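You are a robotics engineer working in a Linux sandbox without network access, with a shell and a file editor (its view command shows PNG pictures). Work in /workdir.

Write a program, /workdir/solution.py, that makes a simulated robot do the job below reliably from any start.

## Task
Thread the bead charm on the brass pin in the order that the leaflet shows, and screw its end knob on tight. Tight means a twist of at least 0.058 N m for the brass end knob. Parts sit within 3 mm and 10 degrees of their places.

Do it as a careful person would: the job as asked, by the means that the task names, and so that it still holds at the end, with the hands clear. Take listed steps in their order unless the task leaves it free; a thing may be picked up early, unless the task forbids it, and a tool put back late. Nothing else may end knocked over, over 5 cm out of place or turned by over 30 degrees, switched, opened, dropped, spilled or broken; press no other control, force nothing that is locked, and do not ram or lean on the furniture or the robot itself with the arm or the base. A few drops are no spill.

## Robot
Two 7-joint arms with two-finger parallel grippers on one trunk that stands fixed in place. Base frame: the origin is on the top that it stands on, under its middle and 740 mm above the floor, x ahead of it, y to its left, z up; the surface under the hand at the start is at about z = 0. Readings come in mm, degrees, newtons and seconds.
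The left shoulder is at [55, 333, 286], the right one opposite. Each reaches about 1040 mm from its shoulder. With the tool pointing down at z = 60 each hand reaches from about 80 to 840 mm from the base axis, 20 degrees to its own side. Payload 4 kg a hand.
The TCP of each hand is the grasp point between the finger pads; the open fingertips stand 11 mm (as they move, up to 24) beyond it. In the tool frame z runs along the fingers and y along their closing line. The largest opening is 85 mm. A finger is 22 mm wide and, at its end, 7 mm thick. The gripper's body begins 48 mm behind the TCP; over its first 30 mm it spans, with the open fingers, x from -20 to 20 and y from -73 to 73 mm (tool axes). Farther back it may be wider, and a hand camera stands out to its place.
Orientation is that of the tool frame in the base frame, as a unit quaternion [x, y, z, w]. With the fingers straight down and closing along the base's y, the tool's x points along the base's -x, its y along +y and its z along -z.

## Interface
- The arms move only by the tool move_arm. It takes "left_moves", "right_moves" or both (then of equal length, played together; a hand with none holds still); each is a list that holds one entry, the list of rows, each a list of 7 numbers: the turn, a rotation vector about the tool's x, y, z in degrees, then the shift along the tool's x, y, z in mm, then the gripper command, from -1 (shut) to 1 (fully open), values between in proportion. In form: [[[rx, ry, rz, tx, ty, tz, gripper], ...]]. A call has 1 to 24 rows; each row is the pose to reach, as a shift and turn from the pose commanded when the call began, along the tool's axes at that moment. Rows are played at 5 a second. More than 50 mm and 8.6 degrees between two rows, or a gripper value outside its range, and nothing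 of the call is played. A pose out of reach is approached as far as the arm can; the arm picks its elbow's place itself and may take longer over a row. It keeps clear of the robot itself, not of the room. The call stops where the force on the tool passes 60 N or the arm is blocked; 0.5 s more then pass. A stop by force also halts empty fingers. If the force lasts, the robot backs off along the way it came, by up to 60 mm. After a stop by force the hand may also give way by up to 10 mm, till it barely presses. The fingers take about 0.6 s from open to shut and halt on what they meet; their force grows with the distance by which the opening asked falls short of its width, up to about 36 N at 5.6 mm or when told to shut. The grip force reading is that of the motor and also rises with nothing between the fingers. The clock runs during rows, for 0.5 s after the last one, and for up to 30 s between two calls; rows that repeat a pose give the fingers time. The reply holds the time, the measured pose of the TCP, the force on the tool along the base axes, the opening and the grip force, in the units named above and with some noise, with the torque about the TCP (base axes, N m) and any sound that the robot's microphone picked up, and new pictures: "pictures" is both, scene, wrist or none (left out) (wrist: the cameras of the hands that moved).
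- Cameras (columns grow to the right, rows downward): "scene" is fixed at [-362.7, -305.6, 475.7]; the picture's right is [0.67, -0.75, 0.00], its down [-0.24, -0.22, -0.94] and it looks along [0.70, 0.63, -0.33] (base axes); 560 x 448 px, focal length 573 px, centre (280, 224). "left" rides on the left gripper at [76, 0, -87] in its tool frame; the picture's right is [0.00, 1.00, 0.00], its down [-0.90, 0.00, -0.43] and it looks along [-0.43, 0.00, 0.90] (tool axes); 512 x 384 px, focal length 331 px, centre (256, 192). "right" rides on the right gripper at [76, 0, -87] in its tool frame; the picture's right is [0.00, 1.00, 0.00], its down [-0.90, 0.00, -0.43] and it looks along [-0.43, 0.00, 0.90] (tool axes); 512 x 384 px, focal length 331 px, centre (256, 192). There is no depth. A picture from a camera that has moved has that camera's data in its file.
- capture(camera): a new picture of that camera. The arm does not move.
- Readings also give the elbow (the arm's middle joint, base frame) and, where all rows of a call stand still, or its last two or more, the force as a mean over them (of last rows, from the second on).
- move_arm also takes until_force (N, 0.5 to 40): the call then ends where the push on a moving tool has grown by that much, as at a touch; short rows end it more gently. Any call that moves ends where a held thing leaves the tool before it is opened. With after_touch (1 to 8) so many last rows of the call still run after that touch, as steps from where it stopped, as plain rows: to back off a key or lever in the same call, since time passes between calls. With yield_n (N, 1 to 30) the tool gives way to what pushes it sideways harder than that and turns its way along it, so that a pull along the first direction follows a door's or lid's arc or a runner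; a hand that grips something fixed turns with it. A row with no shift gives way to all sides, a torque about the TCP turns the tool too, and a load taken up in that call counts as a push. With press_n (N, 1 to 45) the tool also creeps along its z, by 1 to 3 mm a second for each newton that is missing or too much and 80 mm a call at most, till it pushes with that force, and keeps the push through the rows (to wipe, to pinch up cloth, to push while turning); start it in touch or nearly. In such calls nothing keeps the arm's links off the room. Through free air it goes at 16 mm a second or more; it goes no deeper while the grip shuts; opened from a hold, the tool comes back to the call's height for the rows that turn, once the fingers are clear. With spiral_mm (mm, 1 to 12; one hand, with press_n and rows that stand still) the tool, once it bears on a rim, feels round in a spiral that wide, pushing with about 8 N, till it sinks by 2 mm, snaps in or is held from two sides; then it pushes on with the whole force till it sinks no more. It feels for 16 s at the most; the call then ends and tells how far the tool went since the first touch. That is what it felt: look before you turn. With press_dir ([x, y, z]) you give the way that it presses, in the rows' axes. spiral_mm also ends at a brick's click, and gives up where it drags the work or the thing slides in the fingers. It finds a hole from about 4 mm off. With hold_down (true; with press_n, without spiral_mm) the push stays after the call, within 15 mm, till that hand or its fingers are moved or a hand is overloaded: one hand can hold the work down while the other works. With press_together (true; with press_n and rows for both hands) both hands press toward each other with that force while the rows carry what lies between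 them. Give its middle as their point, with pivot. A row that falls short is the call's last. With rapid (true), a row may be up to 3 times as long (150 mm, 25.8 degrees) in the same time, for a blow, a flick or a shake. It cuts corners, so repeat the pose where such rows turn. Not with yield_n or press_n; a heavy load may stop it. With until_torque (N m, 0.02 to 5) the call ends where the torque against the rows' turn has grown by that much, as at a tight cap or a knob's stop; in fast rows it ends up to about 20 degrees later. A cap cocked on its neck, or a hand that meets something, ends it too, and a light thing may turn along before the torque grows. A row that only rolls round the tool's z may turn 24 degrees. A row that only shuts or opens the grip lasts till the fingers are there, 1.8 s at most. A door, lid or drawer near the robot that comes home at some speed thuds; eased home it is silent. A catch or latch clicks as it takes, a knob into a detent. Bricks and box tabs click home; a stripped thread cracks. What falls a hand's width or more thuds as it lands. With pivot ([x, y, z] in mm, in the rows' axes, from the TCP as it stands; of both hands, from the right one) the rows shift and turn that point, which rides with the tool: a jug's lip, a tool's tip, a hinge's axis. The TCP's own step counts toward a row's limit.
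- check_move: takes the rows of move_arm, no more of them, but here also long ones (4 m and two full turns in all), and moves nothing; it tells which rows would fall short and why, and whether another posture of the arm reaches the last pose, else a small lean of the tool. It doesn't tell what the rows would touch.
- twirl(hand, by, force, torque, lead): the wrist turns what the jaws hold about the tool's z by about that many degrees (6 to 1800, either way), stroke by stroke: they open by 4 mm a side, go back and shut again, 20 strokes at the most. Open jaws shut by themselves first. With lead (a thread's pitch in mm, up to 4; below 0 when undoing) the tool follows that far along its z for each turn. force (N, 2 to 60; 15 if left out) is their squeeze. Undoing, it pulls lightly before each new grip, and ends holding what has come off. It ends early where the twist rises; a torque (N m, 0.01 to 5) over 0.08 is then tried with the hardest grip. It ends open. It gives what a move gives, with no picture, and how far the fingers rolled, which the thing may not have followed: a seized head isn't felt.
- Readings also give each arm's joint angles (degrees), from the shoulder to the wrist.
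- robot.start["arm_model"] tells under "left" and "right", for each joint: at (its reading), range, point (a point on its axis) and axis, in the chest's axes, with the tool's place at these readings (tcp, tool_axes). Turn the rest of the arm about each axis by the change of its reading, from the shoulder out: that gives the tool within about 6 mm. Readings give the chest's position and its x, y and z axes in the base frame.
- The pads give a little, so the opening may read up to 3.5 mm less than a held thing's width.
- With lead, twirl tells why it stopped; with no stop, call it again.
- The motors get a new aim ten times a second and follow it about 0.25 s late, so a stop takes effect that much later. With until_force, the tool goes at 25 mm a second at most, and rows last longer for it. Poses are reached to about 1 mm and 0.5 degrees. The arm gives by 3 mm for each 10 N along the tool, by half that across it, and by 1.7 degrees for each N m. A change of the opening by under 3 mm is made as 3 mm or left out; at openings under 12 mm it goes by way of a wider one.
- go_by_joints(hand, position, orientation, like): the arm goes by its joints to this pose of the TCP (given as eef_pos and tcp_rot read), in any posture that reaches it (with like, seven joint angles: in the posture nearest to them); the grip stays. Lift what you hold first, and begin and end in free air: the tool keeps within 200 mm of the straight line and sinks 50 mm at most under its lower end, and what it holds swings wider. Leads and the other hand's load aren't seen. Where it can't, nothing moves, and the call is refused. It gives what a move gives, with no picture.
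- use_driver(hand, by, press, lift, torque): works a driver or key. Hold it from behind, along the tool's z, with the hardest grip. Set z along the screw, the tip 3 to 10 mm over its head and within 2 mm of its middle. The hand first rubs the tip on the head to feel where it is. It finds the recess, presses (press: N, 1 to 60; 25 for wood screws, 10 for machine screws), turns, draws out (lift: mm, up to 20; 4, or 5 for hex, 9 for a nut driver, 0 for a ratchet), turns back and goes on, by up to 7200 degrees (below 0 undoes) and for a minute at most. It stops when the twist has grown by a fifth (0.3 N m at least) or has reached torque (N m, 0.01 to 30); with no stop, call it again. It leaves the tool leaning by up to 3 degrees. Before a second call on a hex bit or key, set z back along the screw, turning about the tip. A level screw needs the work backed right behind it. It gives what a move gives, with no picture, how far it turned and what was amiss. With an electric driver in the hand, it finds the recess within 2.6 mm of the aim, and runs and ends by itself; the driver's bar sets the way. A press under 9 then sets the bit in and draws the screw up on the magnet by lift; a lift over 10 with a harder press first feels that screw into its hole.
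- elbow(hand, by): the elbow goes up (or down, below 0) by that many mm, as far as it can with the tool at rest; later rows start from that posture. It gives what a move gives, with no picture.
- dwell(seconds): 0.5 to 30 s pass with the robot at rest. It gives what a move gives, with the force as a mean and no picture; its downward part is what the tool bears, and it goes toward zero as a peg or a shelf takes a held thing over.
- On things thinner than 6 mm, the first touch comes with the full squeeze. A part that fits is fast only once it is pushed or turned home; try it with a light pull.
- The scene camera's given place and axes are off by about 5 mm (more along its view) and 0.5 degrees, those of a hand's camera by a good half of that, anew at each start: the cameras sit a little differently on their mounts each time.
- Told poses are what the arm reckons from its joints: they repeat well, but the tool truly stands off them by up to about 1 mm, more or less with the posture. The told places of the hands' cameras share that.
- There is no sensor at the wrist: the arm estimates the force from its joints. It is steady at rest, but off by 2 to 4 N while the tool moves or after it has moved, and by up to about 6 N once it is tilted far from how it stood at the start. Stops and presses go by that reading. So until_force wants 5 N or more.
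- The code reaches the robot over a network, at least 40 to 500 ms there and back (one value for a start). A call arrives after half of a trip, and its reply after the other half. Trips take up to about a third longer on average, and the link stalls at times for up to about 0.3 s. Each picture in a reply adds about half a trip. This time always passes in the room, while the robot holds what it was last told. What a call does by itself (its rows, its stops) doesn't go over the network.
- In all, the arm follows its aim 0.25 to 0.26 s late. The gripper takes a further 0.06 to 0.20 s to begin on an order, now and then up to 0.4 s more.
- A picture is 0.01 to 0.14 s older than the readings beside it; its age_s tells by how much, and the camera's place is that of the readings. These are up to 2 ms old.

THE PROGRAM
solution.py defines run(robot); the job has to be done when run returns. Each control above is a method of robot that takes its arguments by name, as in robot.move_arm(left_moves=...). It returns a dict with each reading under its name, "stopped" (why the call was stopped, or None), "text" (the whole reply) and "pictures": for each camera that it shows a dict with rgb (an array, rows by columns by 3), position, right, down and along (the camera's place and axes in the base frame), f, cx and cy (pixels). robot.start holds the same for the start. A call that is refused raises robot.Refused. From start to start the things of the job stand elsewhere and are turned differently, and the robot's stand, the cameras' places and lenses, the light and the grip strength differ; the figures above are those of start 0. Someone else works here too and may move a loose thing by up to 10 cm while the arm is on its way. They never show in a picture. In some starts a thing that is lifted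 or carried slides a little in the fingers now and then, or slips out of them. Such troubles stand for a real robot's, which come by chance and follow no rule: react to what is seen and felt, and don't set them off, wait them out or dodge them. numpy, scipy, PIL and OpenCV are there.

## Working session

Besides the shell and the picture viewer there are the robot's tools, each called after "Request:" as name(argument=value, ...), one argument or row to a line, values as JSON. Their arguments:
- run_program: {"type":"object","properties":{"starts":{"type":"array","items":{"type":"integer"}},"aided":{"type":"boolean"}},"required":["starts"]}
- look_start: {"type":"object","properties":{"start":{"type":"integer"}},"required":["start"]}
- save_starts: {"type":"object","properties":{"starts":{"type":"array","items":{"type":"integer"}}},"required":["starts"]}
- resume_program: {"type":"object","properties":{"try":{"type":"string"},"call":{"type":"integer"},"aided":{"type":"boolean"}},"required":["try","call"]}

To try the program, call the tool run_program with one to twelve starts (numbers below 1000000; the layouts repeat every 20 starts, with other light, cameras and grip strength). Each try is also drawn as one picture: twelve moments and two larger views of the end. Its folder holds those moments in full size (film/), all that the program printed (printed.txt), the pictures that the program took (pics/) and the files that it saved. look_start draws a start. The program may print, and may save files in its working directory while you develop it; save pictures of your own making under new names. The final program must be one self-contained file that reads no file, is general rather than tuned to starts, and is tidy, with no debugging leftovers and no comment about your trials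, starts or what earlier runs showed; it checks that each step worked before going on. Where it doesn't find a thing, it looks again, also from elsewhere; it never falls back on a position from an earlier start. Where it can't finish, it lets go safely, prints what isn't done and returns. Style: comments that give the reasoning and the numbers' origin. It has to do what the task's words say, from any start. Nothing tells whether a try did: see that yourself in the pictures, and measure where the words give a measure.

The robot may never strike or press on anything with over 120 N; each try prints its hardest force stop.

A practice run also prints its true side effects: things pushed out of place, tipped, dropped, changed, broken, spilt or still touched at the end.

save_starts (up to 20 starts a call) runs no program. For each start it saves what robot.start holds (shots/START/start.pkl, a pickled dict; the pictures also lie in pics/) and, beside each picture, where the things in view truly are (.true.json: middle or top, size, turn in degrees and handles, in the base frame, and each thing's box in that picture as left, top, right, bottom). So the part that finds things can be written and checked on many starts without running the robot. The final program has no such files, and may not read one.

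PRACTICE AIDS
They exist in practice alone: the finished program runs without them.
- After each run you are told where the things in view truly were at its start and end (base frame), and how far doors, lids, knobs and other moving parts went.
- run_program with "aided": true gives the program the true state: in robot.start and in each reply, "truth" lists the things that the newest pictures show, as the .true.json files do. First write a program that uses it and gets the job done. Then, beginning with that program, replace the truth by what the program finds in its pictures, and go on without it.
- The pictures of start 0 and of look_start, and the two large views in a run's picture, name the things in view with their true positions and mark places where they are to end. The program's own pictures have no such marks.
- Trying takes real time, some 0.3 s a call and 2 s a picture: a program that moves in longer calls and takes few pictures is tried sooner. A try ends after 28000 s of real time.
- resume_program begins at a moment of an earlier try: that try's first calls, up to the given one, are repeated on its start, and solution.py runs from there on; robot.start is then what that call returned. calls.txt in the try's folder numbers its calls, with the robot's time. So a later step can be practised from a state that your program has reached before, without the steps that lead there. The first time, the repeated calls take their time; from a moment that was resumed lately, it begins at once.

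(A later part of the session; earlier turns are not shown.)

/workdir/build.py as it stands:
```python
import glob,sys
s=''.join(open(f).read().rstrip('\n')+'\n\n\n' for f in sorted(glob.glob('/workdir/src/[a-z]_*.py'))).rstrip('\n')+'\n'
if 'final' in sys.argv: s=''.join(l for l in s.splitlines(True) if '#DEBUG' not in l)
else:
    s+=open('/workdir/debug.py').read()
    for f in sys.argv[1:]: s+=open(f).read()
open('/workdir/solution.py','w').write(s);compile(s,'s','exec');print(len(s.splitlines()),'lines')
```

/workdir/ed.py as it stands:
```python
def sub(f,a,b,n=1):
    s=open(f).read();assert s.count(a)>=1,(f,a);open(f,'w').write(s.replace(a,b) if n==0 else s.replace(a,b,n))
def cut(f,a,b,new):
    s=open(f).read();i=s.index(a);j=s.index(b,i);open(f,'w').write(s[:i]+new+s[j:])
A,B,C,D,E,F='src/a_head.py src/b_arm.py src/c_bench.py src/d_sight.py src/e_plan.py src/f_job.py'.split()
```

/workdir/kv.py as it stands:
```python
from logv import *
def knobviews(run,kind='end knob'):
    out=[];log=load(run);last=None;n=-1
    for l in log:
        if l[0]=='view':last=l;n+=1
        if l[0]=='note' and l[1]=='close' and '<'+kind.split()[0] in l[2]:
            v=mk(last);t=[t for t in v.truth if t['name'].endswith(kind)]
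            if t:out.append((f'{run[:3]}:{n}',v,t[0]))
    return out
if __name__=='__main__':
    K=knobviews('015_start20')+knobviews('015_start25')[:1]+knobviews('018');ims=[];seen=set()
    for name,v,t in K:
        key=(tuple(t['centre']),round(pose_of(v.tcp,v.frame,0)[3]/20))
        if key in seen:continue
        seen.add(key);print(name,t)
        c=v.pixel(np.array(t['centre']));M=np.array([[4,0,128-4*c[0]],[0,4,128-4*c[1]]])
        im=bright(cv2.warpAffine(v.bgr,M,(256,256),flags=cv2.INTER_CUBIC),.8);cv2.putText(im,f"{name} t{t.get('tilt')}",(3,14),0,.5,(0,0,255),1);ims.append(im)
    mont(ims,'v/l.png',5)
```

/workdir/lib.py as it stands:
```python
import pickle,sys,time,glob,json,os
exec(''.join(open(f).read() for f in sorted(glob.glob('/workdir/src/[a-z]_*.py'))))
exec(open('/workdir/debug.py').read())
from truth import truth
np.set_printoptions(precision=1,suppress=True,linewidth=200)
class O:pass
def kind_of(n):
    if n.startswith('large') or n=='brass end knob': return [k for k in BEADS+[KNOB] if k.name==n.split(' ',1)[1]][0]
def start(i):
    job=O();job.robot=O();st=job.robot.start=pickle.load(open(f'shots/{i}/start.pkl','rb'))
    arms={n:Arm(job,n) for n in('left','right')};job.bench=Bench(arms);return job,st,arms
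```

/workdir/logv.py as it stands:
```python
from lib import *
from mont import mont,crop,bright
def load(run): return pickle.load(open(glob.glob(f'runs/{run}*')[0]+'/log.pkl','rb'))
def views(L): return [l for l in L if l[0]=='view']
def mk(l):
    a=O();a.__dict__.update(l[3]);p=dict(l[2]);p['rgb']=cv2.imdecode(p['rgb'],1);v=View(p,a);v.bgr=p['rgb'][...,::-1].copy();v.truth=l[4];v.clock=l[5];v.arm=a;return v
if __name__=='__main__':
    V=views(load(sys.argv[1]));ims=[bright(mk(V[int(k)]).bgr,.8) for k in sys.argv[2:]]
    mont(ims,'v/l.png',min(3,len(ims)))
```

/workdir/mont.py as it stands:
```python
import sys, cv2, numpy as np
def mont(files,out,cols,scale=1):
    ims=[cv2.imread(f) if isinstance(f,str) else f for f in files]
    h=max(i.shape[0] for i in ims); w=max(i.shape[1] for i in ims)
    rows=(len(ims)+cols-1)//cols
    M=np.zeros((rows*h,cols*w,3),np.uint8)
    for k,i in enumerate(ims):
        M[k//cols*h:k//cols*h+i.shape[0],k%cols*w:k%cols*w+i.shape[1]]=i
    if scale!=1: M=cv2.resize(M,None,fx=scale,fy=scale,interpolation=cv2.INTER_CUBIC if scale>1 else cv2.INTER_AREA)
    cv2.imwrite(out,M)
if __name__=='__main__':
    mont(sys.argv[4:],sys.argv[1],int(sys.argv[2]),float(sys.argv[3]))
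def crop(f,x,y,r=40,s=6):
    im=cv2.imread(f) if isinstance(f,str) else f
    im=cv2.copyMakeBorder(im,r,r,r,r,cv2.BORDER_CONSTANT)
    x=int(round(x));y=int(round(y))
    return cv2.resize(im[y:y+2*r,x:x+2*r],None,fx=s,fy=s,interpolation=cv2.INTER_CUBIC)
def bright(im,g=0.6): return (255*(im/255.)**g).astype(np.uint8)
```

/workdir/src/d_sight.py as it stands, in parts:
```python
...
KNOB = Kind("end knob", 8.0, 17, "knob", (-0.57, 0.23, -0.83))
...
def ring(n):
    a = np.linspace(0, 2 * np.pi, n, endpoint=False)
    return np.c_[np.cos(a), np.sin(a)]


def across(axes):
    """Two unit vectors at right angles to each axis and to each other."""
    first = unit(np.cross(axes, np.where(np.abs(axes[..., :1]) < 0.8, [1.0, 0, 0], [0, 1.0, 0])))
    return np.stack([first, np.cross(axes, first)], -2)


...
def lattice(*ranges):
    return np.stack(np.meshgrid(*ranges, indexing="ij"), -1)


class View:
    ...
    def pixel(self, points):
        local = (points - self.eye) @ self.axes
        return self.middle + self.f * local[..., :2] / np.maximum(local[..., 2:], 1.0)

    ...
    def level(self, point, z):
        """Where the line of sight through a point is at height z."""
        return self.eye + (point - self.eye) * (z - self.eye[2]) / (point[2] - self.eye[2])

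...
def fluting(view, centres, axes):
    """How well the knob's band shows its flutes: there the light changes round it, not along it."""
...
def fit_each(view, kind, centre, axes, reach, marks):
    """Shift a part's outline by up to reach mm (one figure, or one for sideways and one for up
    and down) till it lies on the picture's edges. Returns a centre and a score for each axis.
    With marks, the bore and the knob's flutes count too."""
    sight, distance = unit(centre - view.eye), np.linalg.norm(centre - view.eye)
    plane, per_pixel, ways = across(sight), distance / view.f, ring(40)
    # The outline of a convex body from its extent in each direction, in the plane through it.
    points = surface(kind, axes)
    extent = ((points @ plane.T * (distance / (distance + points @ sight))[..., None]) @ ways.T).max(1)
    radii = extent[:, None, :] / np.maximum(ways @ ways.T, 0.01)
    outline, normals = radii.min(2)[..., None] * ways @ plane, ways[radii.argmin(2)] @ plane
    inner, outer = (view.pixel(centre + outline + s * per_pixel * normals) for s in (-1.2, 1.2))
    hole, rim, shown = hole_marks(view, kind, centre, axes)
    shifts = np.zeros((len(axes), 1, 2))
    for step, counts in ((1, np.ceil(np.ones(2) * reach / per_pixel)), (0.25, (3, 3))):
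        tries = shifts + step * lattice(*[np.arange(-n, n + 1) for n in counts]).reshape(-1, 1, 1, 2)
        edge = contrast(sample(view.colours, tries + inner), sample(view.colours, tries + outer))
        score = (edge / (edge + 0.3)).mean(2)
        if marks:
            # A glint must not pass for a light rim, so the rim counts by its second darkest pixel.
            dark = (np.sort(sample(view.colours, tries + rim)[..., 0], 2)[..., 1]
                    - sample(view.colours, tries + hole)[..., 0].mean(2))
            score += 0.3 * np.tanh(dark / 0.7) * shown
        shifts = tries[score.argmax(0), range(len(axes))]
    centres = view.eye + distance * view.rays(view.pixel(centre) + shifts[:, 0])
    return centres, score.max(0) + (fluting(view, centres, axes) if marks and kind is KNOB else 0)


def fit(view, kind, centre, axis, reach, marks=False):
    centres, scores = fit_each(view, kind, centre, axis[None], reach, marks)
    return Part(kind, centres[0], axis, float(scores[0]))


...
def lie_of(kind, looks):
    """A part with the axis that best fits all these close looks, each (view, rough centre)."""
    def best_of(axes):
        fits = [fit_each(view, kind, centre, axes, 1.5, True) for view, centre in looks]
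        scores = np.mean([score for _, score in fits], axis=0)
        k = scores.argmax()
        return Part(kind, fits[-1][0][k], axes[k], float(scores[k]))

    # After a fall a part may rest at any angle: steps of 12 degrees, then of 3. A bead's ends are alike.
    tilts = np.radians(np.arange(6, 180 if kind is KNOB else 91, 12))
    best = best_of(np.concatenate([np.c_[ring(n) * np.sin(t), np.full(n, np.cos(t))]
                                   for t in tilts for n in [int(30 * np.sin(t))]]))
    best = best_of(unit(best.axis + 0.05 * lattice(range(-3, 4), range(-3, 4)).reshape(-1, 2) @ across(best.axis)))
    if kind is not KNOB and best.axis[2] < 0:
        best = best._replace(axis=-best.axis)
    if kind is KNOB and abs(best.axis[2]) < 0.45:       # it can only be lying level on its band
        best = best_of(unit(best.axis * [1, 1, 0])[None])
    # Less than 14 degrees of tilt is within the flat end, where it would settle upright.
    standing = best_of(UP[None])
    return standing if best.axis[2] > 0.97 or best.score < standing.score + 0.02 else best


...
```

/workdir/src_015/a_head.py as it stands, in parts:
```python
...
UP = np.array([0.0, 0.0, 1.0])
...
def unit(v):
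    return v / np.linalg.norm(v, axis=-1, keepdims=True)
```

```bash
cd /workdir && cat kt.py; cat > kc.py <<'E'
from logv import *
S=[]
for run in ('023_start20','024_start20'):
    L=load(run);n=-1
    for k,l in enumerate(L):
        if l[0]=='view': last=l;n+=1
        if l[0]=='note' and l[1]=='close':
            t=[t for t in last[4] if t['name']=='brass end knob'][0]
            if t['tilt']==90: S.append((run,n,last,t,l[2]))
ims=[]
for run,n,l,t,s in S:
    v=mk(l);p=v.pixel(np.array(t['centre'],float));im=crop(bright(v.bgr,.7),*p,30,4)
    cv2.putText(im,f'{run[1:3]}/{n}',(2,14),0,.5,(0,0,255),1);ims.append(im);print(run,n,{k:v for k,v in t.items() if k not in('name','box')},s)
mont(ims,'v/l.png',6)
E
python3 kc.py
```

```text
from kv import *
import lib
K=knobviews('015_start20')+knobviews('015_start25')[:2]+knobviews('018');seen=set()
for name,v,t in K:
    key=(tuple(t['centre']),round(pose_of(v.tcp,v.frame,0)[3]/20))
    if key in seen:continue
    seen.add(key);c=np.array(t['centre']);t0=time.time()
    p=fit(v,KNOB,c+[2,-2,0],UP,7);b=lie_of(KNOB,[(v,p.centre)])
    s=[fit(v,KNOB,b.centre,a,1.5,True).score for a in (UP,-b.axis)]
    print(name,t['tilt'],'->',round(np.degrees(np.arccos(b.axis[2]))),round(np.degrees(np.arctan2(b.axis[1],b.axis[0]))),f'{b.score:.2f} up {s[0]:.2f} rev {s[1]:.2f} fl {fluting(v,b.centre[None],b.axis[None])[0]:.2f}',v.level(b.centre,c[2])-c,f'{time.time()-t0:.1f}')
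023_start20 10 {'centre': [204.0, -85.0, 8.0], 'size': [16.0, 16.0, 17.0], 'yaw': -89.0, 'tilt': 90, 'foot_top_z': [-3.0, 19.0]} close [<end [206.2 -84.5   5.3] [-1.    0.   -0.05] s=0.86>] 0.66 1
023_start20 11 {'centre': [204.0, -85.0, 8.0], 'size': [16.0, 16.0, 17.0], 'yaw': -89.0, 'tilt': 90, 'foot_top_z': [-3.0, 19.0]} close [<end [205.1 -84.6   8.2] [-1.  0.  0.] s=0.82>] 0.52 2
023_start20 12 {'centre': [202.0, -85.0, 8.0], 'size': [16.0, 16.0, 17.0], 'yaw': -83.0, 'tilt': 90, 'foot_top_z': [-3.0, 19.0]} close [<end [204.3 -84.6   5. ] [-0.99 -0.1  -0.05] s=0.78>] 0.71 1
023_start20 13 {'centre': [202.0, -85.0, 8.0], 'size': [16.0, 16.0, 17.0], 'yaw': -83.0, 'tilt': 90, 'foot_top_z': [-3.0, 19.0]} close [<end [202.8 -84.5   8.1] [-0.9  -0.16 -0.4 ] s=0.77>] 0.57 2
023_start20 14 {'centre': [202.0, -85.0, 8.0], 'size': [16.0, 16.0, 17.0], 'yaw': -83.0, 'tilt': 90, 'foot_top_z': [-3.0, 19.0]} close [<end [202.3 -84.6   8.5] [-0.91 -0.11 -0.41] s=0.76>] 0.56 3
023_start20 20 {'centre': [213.0, -84.0, 8.0], 'size': [16.0, 16.0, 17.0], 'yaw': -50.0, 'tilt': 90, 'foot_top_z': [-3.0, 19.0]} close [<end [213.3 -82.8   9.2] [0.77 0.63 0.07] s=0.85>] 0.77 1
023_start20 21 {'centre': [213.0, -84.0, 8.0], 'size': [16.0, 16.0, 17.0], 'yaw': -50.0, 'tilt': 90, 'foot_top_z': [-3.0, 19.0]} close [<end [213.9 -84.9  10.4] [-0.75 -0.66 -0.05] s=0.95>] 0.92 2
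023_start20 22 {'centre': [213.0, -84.0, 8.0], 'size': [16.0, 16.0, 17.0], 'yaw': -50.0, 'tilt': 90, 'foot_top_z': [-3.0, 19.0]} close [<end [211.2 -84.7  10. ] [-0.75 -0.66 -0.05] s=0.88>] 0.67 3
023_start20 23 {'centre': [249.0, -55.0, 8.0], 'size': [16.0, 16.0, 17.0], 'yaw': -52.0, 'tilt': 90, 'foot_top_z': [-3.0, 19.0]} close [<end [214.9 -77.4  11.7]  s=-0.54>] 3.88 1
023_start20 24 {'centre': [249.0, -55.0, 8.0], 'size': [16.0, 16.0, 17.0], 'yaw': -52.0, 'tilt': 90, 'foot_top_z': [-3.0, 19.0]} close [<end [250.1 -53.4   8.3] [0.77 0.63 0.07] s=0.81>] 0.70 1
023_start20 25 {'centre': [249.0, -55.0, 8.0], 'size': [16.0, 16.0, 17.0], 'yaw': -52.0, 'tilt': 90, 'foot_top_z': [-3.0, 19.0]} close [<end [250.3 -55.4  10. ] [-0.78 -0.63 -0.05] s=0.91>] 0.76 2
023_start20 26 {'centre': [249.0, -55.0, 8.0], 'size': [16.0, 16.0, 17.0], 'yaw': -52.0, 'tilt': 90, 'foot_top_z': [-3.0, 19.0]} close [<end [247.8 -55.3   9.8] [-0.78 -0.63 -0.05] s=0.86>] 0.44 3
023_start20 27 {'centre': [201.0, -80.0, 8.0], 'size': [16.0, 16.0, 17.0], 'yaw': -104.0, 'tilt': 90, 'foot_top_z': [-3.0, 19.0]} close [<end [204.5 -80.3   4.4] [ 0.97 -0.21 -0.11] s=0.78>] 0.83 1
023_start20 28 {'centre': [201.0, -80.0, 8.0], 'size': [16.0, 16.0, 17.0], 'yaw': -104.0, 'tilt': 90, 'foot_top_z': [-3.0, 19.0]} close [<end [201.2 -81.7   9.8] [-0.97  0.21 -0.15] s=0.85>] 0.92 2
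023_start20 29 {'centre': [201.0, -80.0, 8.0], 'size': [16.0, 16.0, 17.0], 'yaw': -104.0, 'tilt': 90, 'foot_top_z': [-3.0, 19.0]} close [<end [199.2 -81.9   8.3] [-0.97  0.21 -0.15] s=0.84>] 0.69 3
023_start20 30 {'centre': [230.0, -81.0, 8.0], 'size': [16.0, 16.0, 17.0], 'yaw': -81.0, 'tilt': 90, 'foot_top_z': [-3.0, 19.0]} close [<end [220.2 -83.2   4.6] [-0.   -0.14 -0.99] s=0.40>] 1.37 1
023_start20 31 {'centre': [230.0, -81.0, 8.0], 'size': [16.0, 16.0, 17.0], 'yaw': -81.0, 'tilt': 90, 'foot_top_z': [-3.0, 19.0]} close [<end [228.4 -82.7   8.4] [-0.98 -0.11 -0.16] s=0.84>] 0.44 1
023_start20 32 {'centre': [230.0, -81.0, 8.0], 'size': [16.0, 16.0, 17.0], 'yaw': -81.0, 'tilt': 90, 'foot_top_z': [-3.0, 19.0]} close [<end [229.8 -81.    9.9] [ 0.98  0.16 -0.1 ] s=0.90>] 0.44 2
023_start20 33 {'centre': [230.0, -81.0, 8.0], 'size': [16.0, 16.0, 17.0], 'yaw': -81.0, 'tilt': 90, 'foot_top_z': [-3.0, 19.0]} close [<end [230.8 -82.1   9.6] [ 0.99  0.11 -0.1 ] s=0.82>] 1.06 3
023_start20 37 {'centre': [358.0, 30.0, 19.0], 'size': [16.0, 16.0, 17.0], 'yaw': -51.0, 'tilt': 90, 'foot_top_z': [8.0, 30.0]} close [<end [356.6  28.9  19.3] [-0.77 -0.64  0.04] s=0.83>] 0.68 1
023_start20 38 {'centre': [358.0, 30.0, 19.0], 'size': [16.0, 16.0, 17.0], 'yaw': -51.0, 'tilt': 90, 'foot_top_z': [8.0, 30.0]} close [<end [357.1  29.9  20.8] [-0.78 -0.63  0.05] s=0.78>] 0.74 2
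024_start20 14 {'centre': [208.0, -84.0, 8.0], 'size': [16.0, 16.0, 17.0], 'yaw': -60.0, 'tilt': 90, 'foot_top_z': [-2.0, 19.0]} close [<end [207.7 -85.7  10.7] [-0.86 -0.51  0.  ] s=0.78>] 0.52 1
024_start20 15 {'centre': [208.0, -84.0, 8.0], 'size': [16.0, 16.0, 17.0], 'yaw': -60.0, 'tilt': 90, 'foot_top_z': [-2.0, 19.0]} close [<end [206.9 -85.9   8. ] [-0.86 -0.5  -0.  ] s=0.79>] 0.51 2
024_start20 18 {'centre': [210.0, -88.0, 8.0], 'size': [16.0, 16.0, 17.0], 'yaw': -69.0, 'tilt': 90, 'foot_top_z': [-3.0, 19.0]} close [<end [210.4 -89.7  10.2] [ 0.93  0.36 -0.  ] s=0.82>] 0.27 1
024_start20 19 {'centre': [210.0, -88.0, 8.0], 'size': [16.0, 16.0, 17.0], 'yaw': -69.0, 'tilt': 90, 'foot_top_z': [-3.0, 19.0]} close [<end [209.3 -88.3   7.8] [-0.93 -0.36 -0.  ] s=0.79>] 0.85 2
024_start20 20 {'centre': [210.0, -88.0, 8.0], 'size': [16.0, 16.0, 17.0], 'yaw': -69.0, 'tilt': 90, 'foot_top_z': [-3.0, 19.0]} close [<end [210.1 -87.9   9.2] [ 0.93  0.36 -0.  ] s=0.90>] 0.26 3
024_start20 21 {'centre': [210.0, -88.0, 8.0], 'size': [16.0, 16.0, 17.0], 'yaw': -69.0, 'tilt': 90, 'foot_top_z': [-3.0, 19.0]} close [<end [210.2 -87.9   8. ] [ 0.93  0.36 -0.  ] s=0.86>] 0.83 4
```

View /workdir/v/l.png

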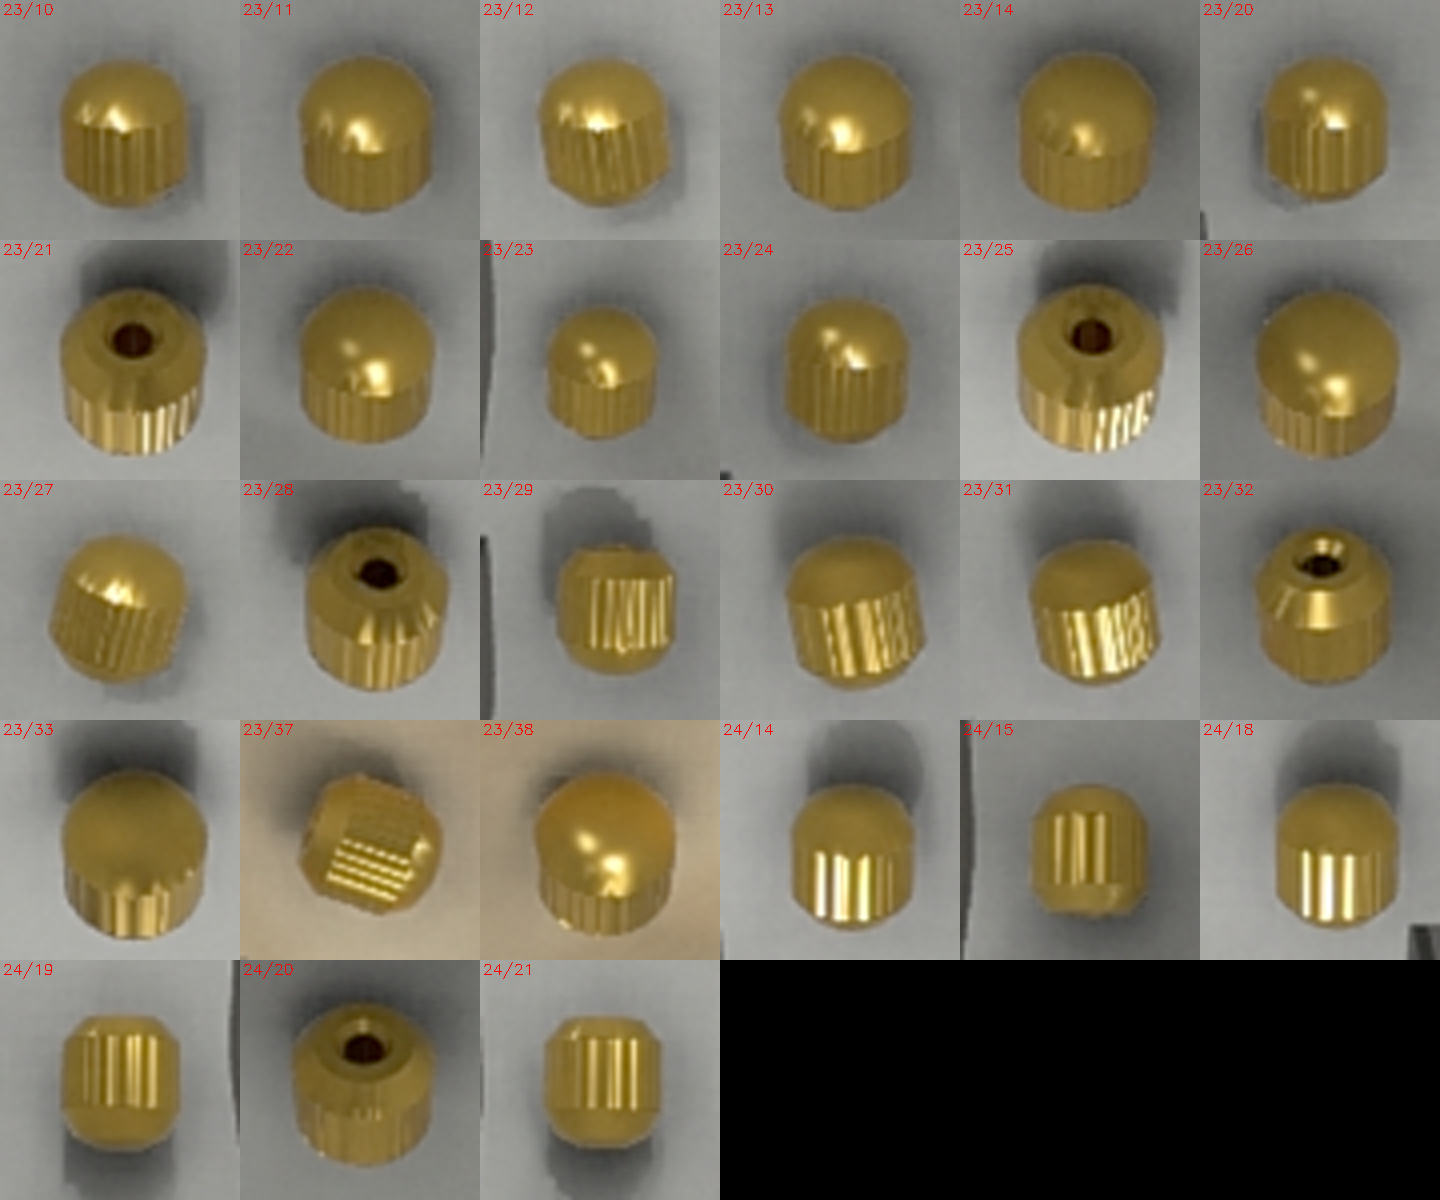

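```bash
cd /workdir && python3 - <<'E'
from ed import *
sub(D,'''            score += 0.3 * np.tanh(dark / 0.7) * shown
''','''            # The knob has a hole at one end only, so there a missing one counts against this axis.
            score += 0.3 * (np.tanh(dark / 0.7) - 0.3 * (kind is KNOB)) * shown
''')
E
cat > kd.py <<'E'
from logv import *
dome={'023':{10:181,11:181,12:187,13:187,14:187,20:220,21:220,22:220,24:218,25:218,26:218,27:166,28:166,29:166,31:9,32:9,33:9,37:219,38:219},'024':{14:30,15:30,18:21,19:21,20:21,21:21}}
for run in ('023','024'):
    L=load(run);n=-1
    for k,l in enumerate(L):
        if l[0]=='view': last=l;n+=1
        if l[0]=='note' and l[1]=='close':
            t=[t for t in last[4] if t['name']=='brass end knob'][0];v=mk(last);c=np.array(t['centre'])
            p=fit(v,KNOB,c+[2,-2,0],UP,7);b=lie_of(KNOB,[(v,p.centre)]);az=np.degrees(np.arctan2(b.axis[1],b.axis[0]))
            rev=fit(v,KNOB,b.centre,-b.axis,1.5,True).score
            print(run,n,t['tilt'],'->',round(np.degrees(np.arccos(b.axis[2]))),'az err',round((az-dome[run][n]+180)%360-180) if n in dome[run] else '', f'{b.score:.2f} rev {rev:.2f} facing {b.axis@unit(v.eye-c):.2f}')
E
python3 kd.py
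```

```text
023 8 153 -> 157 az err  0.88 rev 0.69 facing -0.93
023 9 153 -> 40 az err  0.81 rev 0.80 facing -0.12
023 10 90 -> 90 az err -1 0.84 rev 0.73 facing 0.41
023 11 90 -> 90 az err -1 0.79 rev 0.70 facing 0.64
023 12 90 -> 90 az err -1 0.79 rev 0.69 facing 0.41
023 13 90 -> 117 az err 0 0.79 rev 0.77 facing 0.22
023 14 90 -> 90 az err 3 0.73 rev 0.59 facing 0.69
023 15 180 -> 172 az err  0.92 rev 0.73 facing -0.87
023 16 180 -> 176 az err  0.89 rev 0.70 facing -0.92
023 17 180 -> 174 az err  0.98 rev 0.77 facing -0.47
023 18 180 -> 174 az err  0.83 rev 0.68 facing -0.94
023 19 180 -> 177 az err  1.01 rev 0.81 facing -0.51
023 20 90 -> 0 az err 140 0.71 rev 0.59 facing 0.89
023 21 90 -> 90 az err 2 0.97 rev 0.81 facing -0.83
023 22 90 -> 90 az err -2 0.76 rev 0.59 facing 0.75
023 23 90 -> 90 az err  0.74 rev 0.67 facing 0.63
023 24 90 -> 0 az err 142 0.70 rev 0.57 facing 0.90
023 25 90 -> 90 az err 1 0.96 rev 0.78 facing -0.84
023 26 90 -> 90 az err 1 0.75 rev 0.58 facing 0.84
023 27 90 -> 90 az err -1 0.79 rev 0.68 facing 0.38
023 28 90 -> 90 az err 2 0.98 rev 0.79 facing -0.79
023 29 90 -> 90 az err -1 0.83 rev 0.77 facing -0.16
023 30 90 -> 90 az err  0.81 rev 0.70 facing 0.36
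023 31 90 -> 90 az err 0 0.79 rev 0.71 facing 0.43
023 32 90 -> 90 az err -6 0.93 rev 0.74 facing -0.70
023 33 90 -> 90 az err -3 0.81 rev 0.58 facing 0.83
023 37 90 -> 90 az err 1 0.79 rev 0.75 facing -0.14
023 38 90 -> 90 az err 0 0.76 rev 0.59 facing 0.84
023 39 0 -> 0 az err  0.71 rev 0.48 facing 0.89
024 8 153 -> 153 az err  0.88 rev 0.70 facing -0.92
024 9 153 -> 168 az err  0.90 rev 0.73 facing -1.00
024 10 153 -> 158 az err  0.88 rev 0.70 facing -0.96
024 11 180 -> 176 az err  0.92 rev 0.72 facing -0.90
024 12 180 -> 176 az err  0.93 rev 0.73 facing -0.80
024 13 180 -> 176 az err  0.96 rev 0.78 facing -0.66
024 14 90 -> 0 az err -30 0.74 rev 0.41 facing 0.88
024 15 90 -> 90 az err -179 0.81 rev 0.84 facing 0.13
024 16 180 -> 177 az err  0.94 rev 0.75 facing -0.88
024 17 180 -> 177 az err  1.00 rev 0.77 facing -0.59
024 18 90 -> 90 az err 0 0.83 rev 0.74 facing 0.47
024 19 90 -> 90 az err -179 0.85 rev 0.85 facing -0.11
024 20 90 -> 90 az err 0 0.94 rev 0.75 facing -0.79
024 21 90 -> 90 az err 178 0.82 rev 0.85 facing -0.05
024 22 0 -> 0 az err  0.71 rev 0.45 facing 0.90
```

```bash
cd /workdir && cat > ke.py <<'E'
from logv import *
for run,n,az in (('023',20,220),('023',24,218),('024',14,30),('024',15,30),('024',19,21),('023',13,187)):
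    l=views(load(run))[n];v=mk(l);c=np.array([t for t in l[4] if t['name']=='brass end knob'][0]['centre'])
    p=fit(v,KNOB,c+[2,-2,0],UP,7);a=np.array([np.cos(np.radians(az)),np.sin(np.radians(az)),0]);out=''
    for ax in (a,-a,UP):
        for reach in (1.5,3):
            b=fit(v,KNOB,p.centre,ax,reach,True);out+=f' {b.score:.2f}({fluting(v,b.centre[None],ax[None])[0]:.2f})'
        out+=' |'
    print(run,n,out,v.level(p.centre,8)-c)
E
python3 ke.py
```

```text
023 20  0.79(0.07) 0.79(0.07) | 0.72(0.08) 0.72(0.08) | 0.71(-0.02) 0.71(-0.02) | [0.8 1.5 0. ]
023 24  0.78(0.07) 0.78(0.07) | 0.70(0.08) 0.70(0.08) | 0.70(-0.03) 0.70(-0.03) | [1.2 1.7 0. ]
024 14  0.85(0.14) 0.85(0.14) | 0.71(0.15) 0.71(0.15) | 0.74(0.02) 0.74(0.02) | [-1.8 -2.4  0. ]
024 15  0.84(0.13) 0.84(0.13) | 0.82(0.11) 0.82(0.11) | 0.72(0.00) 0.72(0.00) | [-0.7 -1.7  0. ]
024 19  0.89(0.17) 0.89(0.17) | 0.85(0.13) 0.85(0.13) | 0.73(0.00) 0.73(0.00) | [-0.3 -0.2  0. ]
023 13  0.75(0.03) 0.75(0.03) | 0.65(0.05) 0.65(0.05) | 0.68(-0.04) 0.68(-0.04) | [2.4 0.7 0. ]
```

```bash
cd /workdir && python3 - <<'E'
from ed import *
cut(D,'''    # After a fall a part may rest''','''    # Less than 14 degrees''','''    def cones(tilts, step):
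        return np.concatenate([np.c_[ring(n) * np.sin(t), np.full(n, np.cos(t))]
                               for t in np.radians(tilts) for n in [1 + int(360 / step * np.sin(t))]])

    if kind is KNOB:        # fallen over, it comes to rest on its band or on its dome
        best = best_of(cones([90, 153, 167, 180], 5))
    else:                   # a bead may rest at any angle: steps of 12 degrees, then of 3
        best = best_of(cones(range(6, 91, 12), 12))
        steps = 0.05 * lattice(range(-3, 4), range(-3, 4)).reshape(-1, 2)
        best = best_of(unit(best.axis + steps @ across(best.axis)))
        best = best._replace(axis=np.copysign(1, best.axis[2]) * best.axis)     # its ends are alike
''')
E
python3 kd.py | awk '{print $1,$2,$3,$5,$8,$9,$10,$11}' | column -c 200
cat > kf.py <<'E'
from logv import *
for run in sorted(glob.glob('runs/019*')+glob.glob('runs/02[01]*')):
    L=pickle.load(open(run+'/log.pkl','rb'))
    for l in L:
        if l[0]=='view': last=l
        if l[0]=='note' and l[1]=='close' and '<end' in l[2]:
            t=[t for t in last[4] if t['name']=='brass end knob']
            if not t: continue
            t=t[0];v=mk(last);c=np.array(t['centre']);p=fit(v,KNOB,c+[2,-2,0],UP,7);b=lie_of(KNOB,[(v,p.centre)])
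            a=np.c_[ring(72),np.zeros(72)];s=fit_each(v,KNOB,p.centre,a,1.5,True)[1].max()
            print(run[5:],t.get('tilt'),b.axis,f'{b.score:.2f} lying {s:.2f}')
E
python3 kf.py
```

```text
019_start22 0 [0. 0. 1.] 0.73 lying 0.69
019_start24 0 [0. 0. 1.] 0.78 lying 0.67
019_start25 0 [0. 0. 1.] 0.86 lying 0.80
019_start25 0 [0. 0. 1.] 0.75 lying 0.69
020_start21 0 [0. 0. 1.] 0.72 lying 0.67
020_start23 0 [0. 0. 1.] 0.76 lying 0.65
020_start23 0 [0. 0. 1.] 0.72 lying 0.61
020_start26 0 [0. 0. 1.] 0.72 lying 0.69
020_start27 0 [0. 0. 1.] 0.72 lying 0.67
020_start27 0 [0. 0. 1.] 0.78 lying 0.70
020_start27 0 [0. 0. 1.] 0.69 lying 0.64
021_start28 0 [0. 0. 1.] 0.75 lying 0.73
021_start30 0 [0. 0. 1.] 0.74 lying 0.68
021_start30 0 [0. 0. 1.] 0.75 lying 0.68
021_start30 0 [0. 0. 1.] 0.73 lying 0.60
021_start31 0 [0. 0. 1.] 0.76 lying 0.70
021_start32 0 [0. 0. 1.] 0.69 lying 0.67
021_start32 0 [0. 0. 1.] 0.75 lying 0.68
021_start33 0 [0. 0. 1.] 0.73 lying 0.67
021_start34 0 [0. 0. 1.] 0.78 lying 0.73bash: column: command not found
```

```bash
cd /workdir && python3 kd.py | awk '{printf "%s/%s %s>%s %s %s | ", $1,$2,$3,$5,$8,$9} NR%4==0{print ""}'; python3 build.py
```

```text
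023/8 153>153 0.88 rev | 023/9 153>153 0.84 rev | 023/10 90>90 1 0.84 | 023/11 90>90 -3 0.79 | 
023/12 90>90 0 0.78 | 023/13 90>90 0 0.75 | 023/14 90>90 0 0.73 | 023/15 180>167 0.91 rev | 
023/16 180>180 0.86 rev | 023/17 180>180 0.96 rev | 023/18 180>180 0.82 rev | 023/19 180>180 1.00 rev | 
023/20 90>90 -8 0.80 | 023/21 90>90 2 0.97 | 023/22 90>90 2 0.76 | 023/23 90>90 0.75 rev | 
023/24 90>90 -1 0.79 | 023/25 90>90 -1 0.95 | 023/26 90>90 -1 0.76 | 023/27 90>90 2 0.79 | 
023/28 90>90 2 0.98 | 023/29 90>90 2 0.83 | 023/30 90>90 0.81 rev | 023/31 90>90 1 0.80 | 
023/32 90>90 -4 0.94 | 023/33 90>90 1 0.81 | 023/37 90>90 -2 0.80 | 023/38 90>90 -2 0.76 | 
023/39 0>0 0.71 rev | 024/8 153>153 0.88 rev | 024/9 153>167 0.90 rev | 024/10 153>153 0.87 rev | 
024/11 180>180 0.91 rev | 024/12 180>180 0.91 rev | 024/13 180>180 0.96 rev | 024/14 90>90 0 0.84 | 
024/15 90>90 5 0.85 | 024/16 180>180 0.94 rev | 024/17 180>180 0.99 rev | 024/18 90>90 -6 0.84 | 
024/19 90>90 -1 0.88 | 024/20 90>90 4 0.94 | 024/21 90>90 4 0.87 | 024/22 0>0 0.71 rev | 
1515 lines
```

Request:
run_program(
  starts=[29,35,36,37,38,39],
  aided=true,
)

```text
start 29: the program ran to its end; ended at 597 s after 218 calls; force stops 0; side effects: none; picture: runs/025_start29/film.png
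truly, at the start (base frame, mm): large turquoise bead middle [332.0, 113.0, 8.0], turned -179.0 degrees; large china bead middle [441.0, 188.0, 10.0], turned -75.0 degrees; large agate bead middle [357.0, 397.0, 11.0], turned 110.0 degrees; large walnut bead middle [458.0, 50.0, 9.0], turned -8.0 degrees; large jade bead middle [216.0, 121.0, 10.0], turned -112.0 degrees; large amber bead middle [449.0, 253.0, 9.0], turned -10.0 degrees; large obsidian bead middle [378.0, 123.0, 7.0], turned 63.0 degrees; brass end knob middle [402.0, 211.0, 8.0], turned -99.0 degrees; large glass bead middle [278.0, 292.0, 21.0], turned -90.0 degrees; brass bead pin middle [320.0, 183.0, 86.0], turned -90.0 degrees; large amethyst bead middle [382.0, 344.0, 19.0], turned -90.0 degrees; large quartz bead middle [278.0, 74.0, 21.0], turned -90.0 degrees; bead board middle [330.0, 48.0, 8.0], turned -90.0 degrees; bead board middle [330.0, 318.0, 8.0], turned -90.0 degrees; leaflet middle [591.0, 167.0, 133.0], turned -90.0 degrees; bobbin spindle middle [315.0, -186.0, 47.0], turned -90.0 degrees
truly, at the end (base frame, mm): large turquoise bead middle [320.0, 183.0, 37.0], turned 7.0 degrees; large china bead middle [320.0, 182.0, 55.0], turned -78.0 degrees; large agate bead middle [321.0, 183.0, 76.0], turned -67.0 degrees; large walnut bead middle [321.0, 183.0, 95.0], turned 33.0 degrees; large jade bead middle [321.0, 183.0, 114.0], turned -112.0 degrees; large amber bead middle [320.0, 183.0, 132.0], turned -9.0 degrees; large obsidian bead middle [320.0, 183.0, 149.0], turned 83.0 degrees; brass end knob middle [320.0, 183.0, 165.0], turned -118.0 degrees; leaflet middle [591.0, 167.0, 133.0], turned -90.0 degrees; brass bead pin middle [320.0, 183.0, 86.0], turned -88.0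 degrees; drive wheel middle [421.0, -232.0, 26.0], turned -90.0 degrees; large amethyst bead middle [382.0, 344.0, 19.0], turned -90.0 degrees; bobbin spindle middle [315.0, -186.0, 47.0], turned -90.0 degrees; bead board middle [330.0, 318.0, 8.0], turned -90.0 degrees; large glass bead middle [278.0, 292.0, 21.0], turned -90.0 degrees; spooler parts board middle [355.0, -232.0, 12.0], turned -90.0 degrees
The leaflet shows: turquoise bead, china bead, agate bead, walnut bead, jade bead, amber bead, obsidian bead, end knob
The charm is threaded and its knob is tight.

start 35: the program ran to its end; ended at 594 s after 253 calls; force stops 0; side effects: none; picture: runs/025_start35/film.png
truly, at the start (base frame, mm): large turquoise bead middle [258.0, 148.0, 8.0], turned -81.0 degrees; large china bead middle [184.0, 301.0, 10.0], turned -179.0 degrees; large agate bead middle [222.0, 312.0, 11.0], turned -120.0 degrees; large walnut bead middle [206.0, 23.0, 9.0], turned -35.0 degrees; large jade bead middle [458.0, 304.0, 10.0], turned -40.0 degrees; large amber bead middle [214.0, 93.0, 9.0], turned -125.0 degrees; large obsidian bead middle [303.0, 70.0, 7.0], turned -100.0 degrees; brass end knob middle [449.0, 258.0, 8.0], turned 53.0 degrees; large quartz bead middle [316.0, 34.0, 21.0], turned -68.0 degrees; bead board middle [373.0, 29.0, 8.0], turned -68.0 degrees; brass bead pin middle [320.0, 183.0, 86.0], turned -90.0 degrees; leaflet middle [605.0, 67.0, 133.0], turned -91.0 degrees; bobbin spindle middle [315.0, -186.0, 47.0], turned -90.0 degrees; large glass bead middle [278.0, 292.0, 21.0], turned -90.0 degrees; crank handle middle [315.0, -232.0, 40.0], turned -90.0 degrees; axle thumb nut middle [258.0, -184.0, 19.0], turned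 -90.0 degrees
truly, at the end (base frame, mm): large turquoise bead middle [321.0, 183.0, 37.0], turned 114.0 degrees; large china bead middle [319.0, 183.0, 55.0], turned -23.0 degrees; large agate bead middle [320.0, 184.0, 76.0], turned -25.0 degrees; large walnut bead middle [320.0, 183.0, 95.0], turned -31.0 degrees; large jade bead middle [320.0, 183.0, 114.0], turned -43.0 degrees; large amber bead middle [320.0, 183.0, 132.0], turned -126.0 degrees; large obsidian bead middle [320.0, 183.0, 149.0], turned 58.0 degrees; brass end knob middle [320.0, 183.0, 165.0], turned 3.0 degrees; brass bead pin middle [320.0, 183.0, 86.0], turned -91.0 degrees; leaflet middle [605.0, 67.0, 133.0], turned -91.0 degrees; crank handle middle [315.0, -232.0, 40.0], turned -90.0 degrees; drive wheel middle [421.0, -232.0, 26.0], turned -90.0 degrees; large amethyst bead middle [382.0, 344.0, 19.0], turned -90.0 degrees; bobbin spindle middle [315.0, -186.0, 47.0], turned -90.0 degrees; bare white bobbin middle [315.0, -278.0, 33.0], turned -90.0 degrees; bead board middle [330.0, 318.0, 8.0], turned -90.0 degrees
The leaflet shows: turquoise bead, china bead, agate bead, walnut bead, jade bead, amber bead, obsidian bead, end knob
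agate bead: it cannot be lined up with the pin
The charm is threaded and its knob is tight.

start 36: the program ran to its end; ended at 571 s after 229 calls; force stops 0; side effects: none; picture: runs/025_start36/film.png
truly, at the start (base frame, mm): large turquoise bead middle [348.0, 240.0, 8.0], turned -21.0 degrees; large china bead middle [431.0, 172.0, 10.0], turned -113.0 degrees; large agate bead middle [429.0, 116.0, 11.0], turned 151.0 degrees; large walnut bead middle [198.0, 397.0, 20.0], turned -63.0 degrees; large jade bead middle [140.0, 126.0, 10.0], turned -74.0 degrees; large amber bead middle [318.0, -19.0, 9.0], turned 139.0 degrees; large obsidian bead middle [392.0, 408.0, 7.0], turned 178.0 degrees; brass end knob middle [158.0, 27.0, 8.0], turned -154.0 degrees; large amethyst bead middle [261.0, 404.0, 19.0], turned -62.0 degrees; brass bead pin middle [270.0, 233.0, 86.0], turned -90.0 degrees; large glass bead middle [193.0, 309.0, 21.0], turned -62.0 degrees; bead board middle [227.0, 357.0, 8.0], turned -62.0 degrees; bobbin spindle middle [265.0, -136.0, 47.0], turned -90.0 degrees; bead board middle [284.0, 75.0, 8.0], turned -108.0 degrees; crank handle middle [265.0, -182.0, 40.0], turned -90.0 degrees; large quartz bead middle [242.0, 115.0, 21.0], turned -108.0 degrees
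truly, at the end (base frame, mm): large turquoise bead middle [271.0, 233.0, 37.0], turned 115.0 degrees; large china bead middle [270.0, 233.0, 55.0], turned -119.0 degrees; large agate bead middle [270.0, 233.0, 76.0], turned 156.0 degrees; large walnut bead middle [270.0, 233.0, 95.0], turned 28.0 degrees; large jade bead middle [270.0, 232.0, 114.0], turned 27.0 degrees; large amber bead middle [270.0, 232.0, 132.0], turned 138.0 degrees; large obsidian bead middle [270.0, 232.0, 149.0], turned -101.0 degrees; brass end knob middle [270.0, 233.0, 165.0], turned -148.0 degrees; leaflet middle [571.0, 227.0, 133.0], turned -92.0 degrees; brass bead pin middle [270.0, 233.0, 86.0], turned -89.0 degrees; drive wheel middle [371.0, -182.0, 26.0], turned -90.0 degrees; large quartz bead middle [242.0, 115.0, 21.0], turned -108.0 degrees; bead board middle [284.0, 75.0, 8.0], turned -108.0 degrees; bobbin spindle middle [265.0, -136.0, 47.0], turned -90.0 degrees; spooler parts board middle [305.0, -182.0, 12.0], turned -90.0 degrees; large glass bead middle [193.0, 309.0, 21.0], turned -62.0 degrees
The leaflet shows: turquoise bead, china bead, agate bead, walnut bead, jade bead, amber bead, obsidian bead, end knob
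The charm is threaded and its knob is tight.

start 37: the program ran to its end; ended at 656 s after 239 calls; force stops 0; side effects: none; picture: runs/025_start37/film.png
truly, at the start (base frame, mm): large turquoise bead middle [215.0, 251.0, 8.0], turned 148.0 degrees; large china bead middle [458.0, 390.0, 10.0], turned -54.0 degrees; large agate bead middle [410.0, 341.0, 11.0], turned -153.0 degrees; large walnut bead middle [225.0, 549.0, 9.0], turned 23.0 degrees; large jade bead middle [344.0, 620.0, 10.0], turned 41.0 degrees; large amber bead middle [406.0, 419.0, 9.0], turned -46.0 degrees; large obsidian bead middle [363.0, 323.0, 7.0], turned 73.0 degrees; brass end knob middle [261.0, 440.0, 8.0], turned 21.0 degrees; large amethyst bead middle [382.0, 544.0, 19.0], turned -90.0 degrees; leaflet middle [606.0, 353.0, 133.0], turned -92.0 degrees; crank handle middle [315.0, -32.0, 40.0], turned -90.0 degrees; bobbin spindle middle [315.0, 14.0, 47.0], turned -90.0 degrees; brass bead pin middle [320.0, 383.0, 86.0], turned -90.0 degrees; bare white bobbin middle [315.0, -78.0, 33.0], turned -90.0 degrees; bead board middle [330.0, 518.0, 8.0], turned -90.0 degrees; drive wheel middle [421.0, -32.0, 26.0], turned -90.0 degrees
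truly, at the end (base frame, mm): large turquoise bead middle [320.0, 383.0, 37.0], turned -67.0 degrees; large china bead middle [320.0, 383.0, 55.0], turned -64.0 degrees; large agate bead middle [320.0, 382.0, 76.0], turned -155.0 degrees; large walnut bead middle [320.0, 383.0, 95.0], turned 0.0 degrees; large jade bead middle [320.0, 383.0, 114.0], turned -152.0 degrees; large amber bead middle [320.0, 383.0, 132.0], turned -39.0 degrees; large obsidian bead middle [320.0, 383.0, 149.0], turned -138.0 degrees; brass end knob middle [320.0, 383.0, 165.0], turned -17.0 degrees; leaflet middle [606.0, 353.0, 133.0], turned -92.0 degrees; bead board middle [330.0, 248.0, 8.0], turned -90.0 degrees; leaflet middle [619.0, -287.0, 133.0], turned -90.0 degrees; large quartz bead middle [278.0, 274.0, 21.0], turned -90.0 degrees; brass bead pin middle [320.0, 383.0, 86.0], turned -91.0 degrees; bobbin spindle middle [315.0, 14.0, 47.0], turned -90.0 degrees; bare white bobbin middle [315.0, -78.0, 33.0], turned -90.0 degrees; drive wheel middle [421.0, -32.0, 26.0], turned -90.0 degrees
The leaflet shows: turquoise bead, china bead, agate bead, walnut bead, jade bead, amber bead, obsidian bead, end knob
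The charm is threaded and its knob is tight.

start 38: the program ran to its end; ended at 601 s after 241 calls; force stops 0; side effects: none; picture: runs/025_start38/film.png
truly, at the start (base frame, mm): large turquoise bead middle [185.0, 273.0, 8.0], turned 18.0 degrees; large china bead middle [224.0, 376.0, 10.0], turned 36.0 degrees; large agate bead middle [225.0, 27.0, 11.0], turned -158.0 degrees; large walnut bead middle [443.0, 157.0, 9.0], turned -43.0 degrees; large jade bead middle [242.0, 150.0, 10.0], turned 148.0 degrees; large amber bead middle [227.0, -20.0, 9.0], turned -79.0 degrees; large obsidian bead middle [345.0, 404.0, 7.0], turned 22.0 degrees; brass end knob middle [179.0, 146.0, 8.0], turned 119.0 degrees; brass bead pin middle [320.0, 183.0, 86.0], turned -90.0 degrees; bead board middle [330.0, 48.0, 8.0], turned -90.0 degrees; large quartz bead middle [278.0, 74.0, 21.0], turned -90.0 degrees; leaflet middle [610.0, 196.0, 133.0], turned -87.0 degrees; bobbin spindle middle [315.0, -186.0, 47.0], turned -90.0 degrees; large glass bead middle [249.0, 273.0, 21.0], turned -83.0 degrees; drive wheel middle [421.0, -232.0, 26.0], turned -90.0 degrees; spooler parts board middle [355.0, -232.0, 12.0], turned -90.0 degrees
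truly, at the end (base frame, mm): large turquoise bead middle [320.0, 183.0, 37.0], turned 103.0 degrees; large china bead middle [320.0, 183.0, 55.0], turned 168.0 degrees; large agate bead middle [320.0, 183.0, 76.0], turned -65.0 degrees; large walnut bead middle [319.0, 183.0, 95.0], turned -45.0 degrees; large jade bead middle [320.0, 183.0, 114.0], turned 157.0 degrees; large amber bead middle [320.0, 183.0, 132.0], turned -67.0 degrees; large obsidian bead middle [320.0, 183.0, 149.0], turned -178.0 degrees; brass end knob middle [320.0, 183.0, 165.0], turned -170.0 degrees; leaflet middle [610.0, 196.0, 133.0], turned -87.0 degrees; brass bead pin middle [320.0, 183.0, 86.0], turned -90.0 degrees; drive wheel middle [421.0, -232.0, 26.0], turned -90.0 degrees; bobbin spindle middle [315.0, -186.0, 47.0], turned -90.0 degrees; large amethyst bead middle [347.0, 336.0, 19.0], turned -83.0 degrees; spooler parts board middle [355.0, -232.0, 12.0], turned -90.0 degrees; large quartz bead middle [278.0, 74.0, 21.0], turned -90.0 degrees; bead board middle [298.0, 304.0, 8.0], turned -83.0 degrees
The leaflet shows: turquoise bead, china bead, agate bead, walnut bead, jade bead, amber bead, obsidian bead, end knob
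The charm is threaded and its knob is tight.

start 39: the program ran to its end; ended at 684 s after 235 calls; force stops 0; side effects: none; picture: runs/025_start39/film.png
truly, at the start (base frame, mm): large turquoise bead middle [426.0, 109.0, 8.0], turned 178.0 degrees; large china bead middle [467.0, 200.0, 10.0], turned 143.0 degrees; large agate bead middle [324.0, -12.0, 22.0], turned 8.0 degrees; large walnut bead middle [220.0, 281.0, 9.0], turned 79.0 degrees; large jade bead middle [209.0, 113.0, 10.0], turned 7.0 degrees; large amber bead middle [263.0, 144.0, 9.0], turned 100.0 degrees; large obsidian bead middle [200.0, 361.0, 7.0], turned 49.0 degrees; brass end knob middle [374.0, 219.0, 8.0], turned -151.0 degrees; brass bead pin middle [320.0, 183.0, 86.0], turned -90.0 degrees; bead board middle [279.0, 2.0, 8.0], turned -95.0 degrees; large quartz bead middle [230.0, 33.0, 21.0], turned -95.0 degrees; leaflet middle [610.0, 120.0, 133.0], turned -87.0 degrees; large glass bead middle [278.0, 292.0, 21.0], turned -90.0 degrees; bead board middle [330.0, 318.0, 8.0], turned -90.0 degrees; bobbin spindle middle [315.0, -186.0, 47.0], turned -90.0 degrees; large amethyst bead middle [382.0, 344.0, 19.0], turned -90.0 degrees
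truly, at the end (base frame, mm): large turquoise bead middle [320.0, 183.0, 37.0], turned -11.0 degrees; large china bead middle [320.0, 182.0, 55.0], turned 141.0 degrees; large agate bead middle [320.0, 182.0, 76.0], turned 10.0 degrees; large walnut bead middle [320.0, 183.0, 95.0], turned 135.0 degrees; large jade bead middle [321.0, 182.0, 114.0], turned 8.0 degrees; large amber bead middle [320.0, 182.0, 132.0], turned -22.0 degrees; large obsidian bead middle [320.0, 182.0, 149.0], turned 147.0 degrees; brass end knob middle [320.0, 183.0, 165.0], turned -111.0 degrees; brass bead pin middle [320.0, 183.0, 86.0], turned -90.0 degrees; leaflet middle [610.0, 120.0, 133.0], turned -87.0 degrees; crank handle middle [315.0, -232.0, 40.0], turned -90.0 degrees; drive wheel middle [421.0, -232.0, 26.0], turned -90.0 degrees; large amethyst bead middle [382.0, 344.0, 19.0], turned -90.0 degrees; bobbin spindle middle [315.0, -186.0, 47.0], turned -90.0 degrees; bare white bobbin middle [315.0, -278.0, 33.0], turned -90.0 degrees; bead board middle [330.0, 318.0, 8.0], turned -90.0 degrees
The leaflet shows: turquoise bead, china bead, agate bead, walnut bead, jade bead, amber bead, obsidian bead, end knob
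The charm is threaded and its knob is tight.
```

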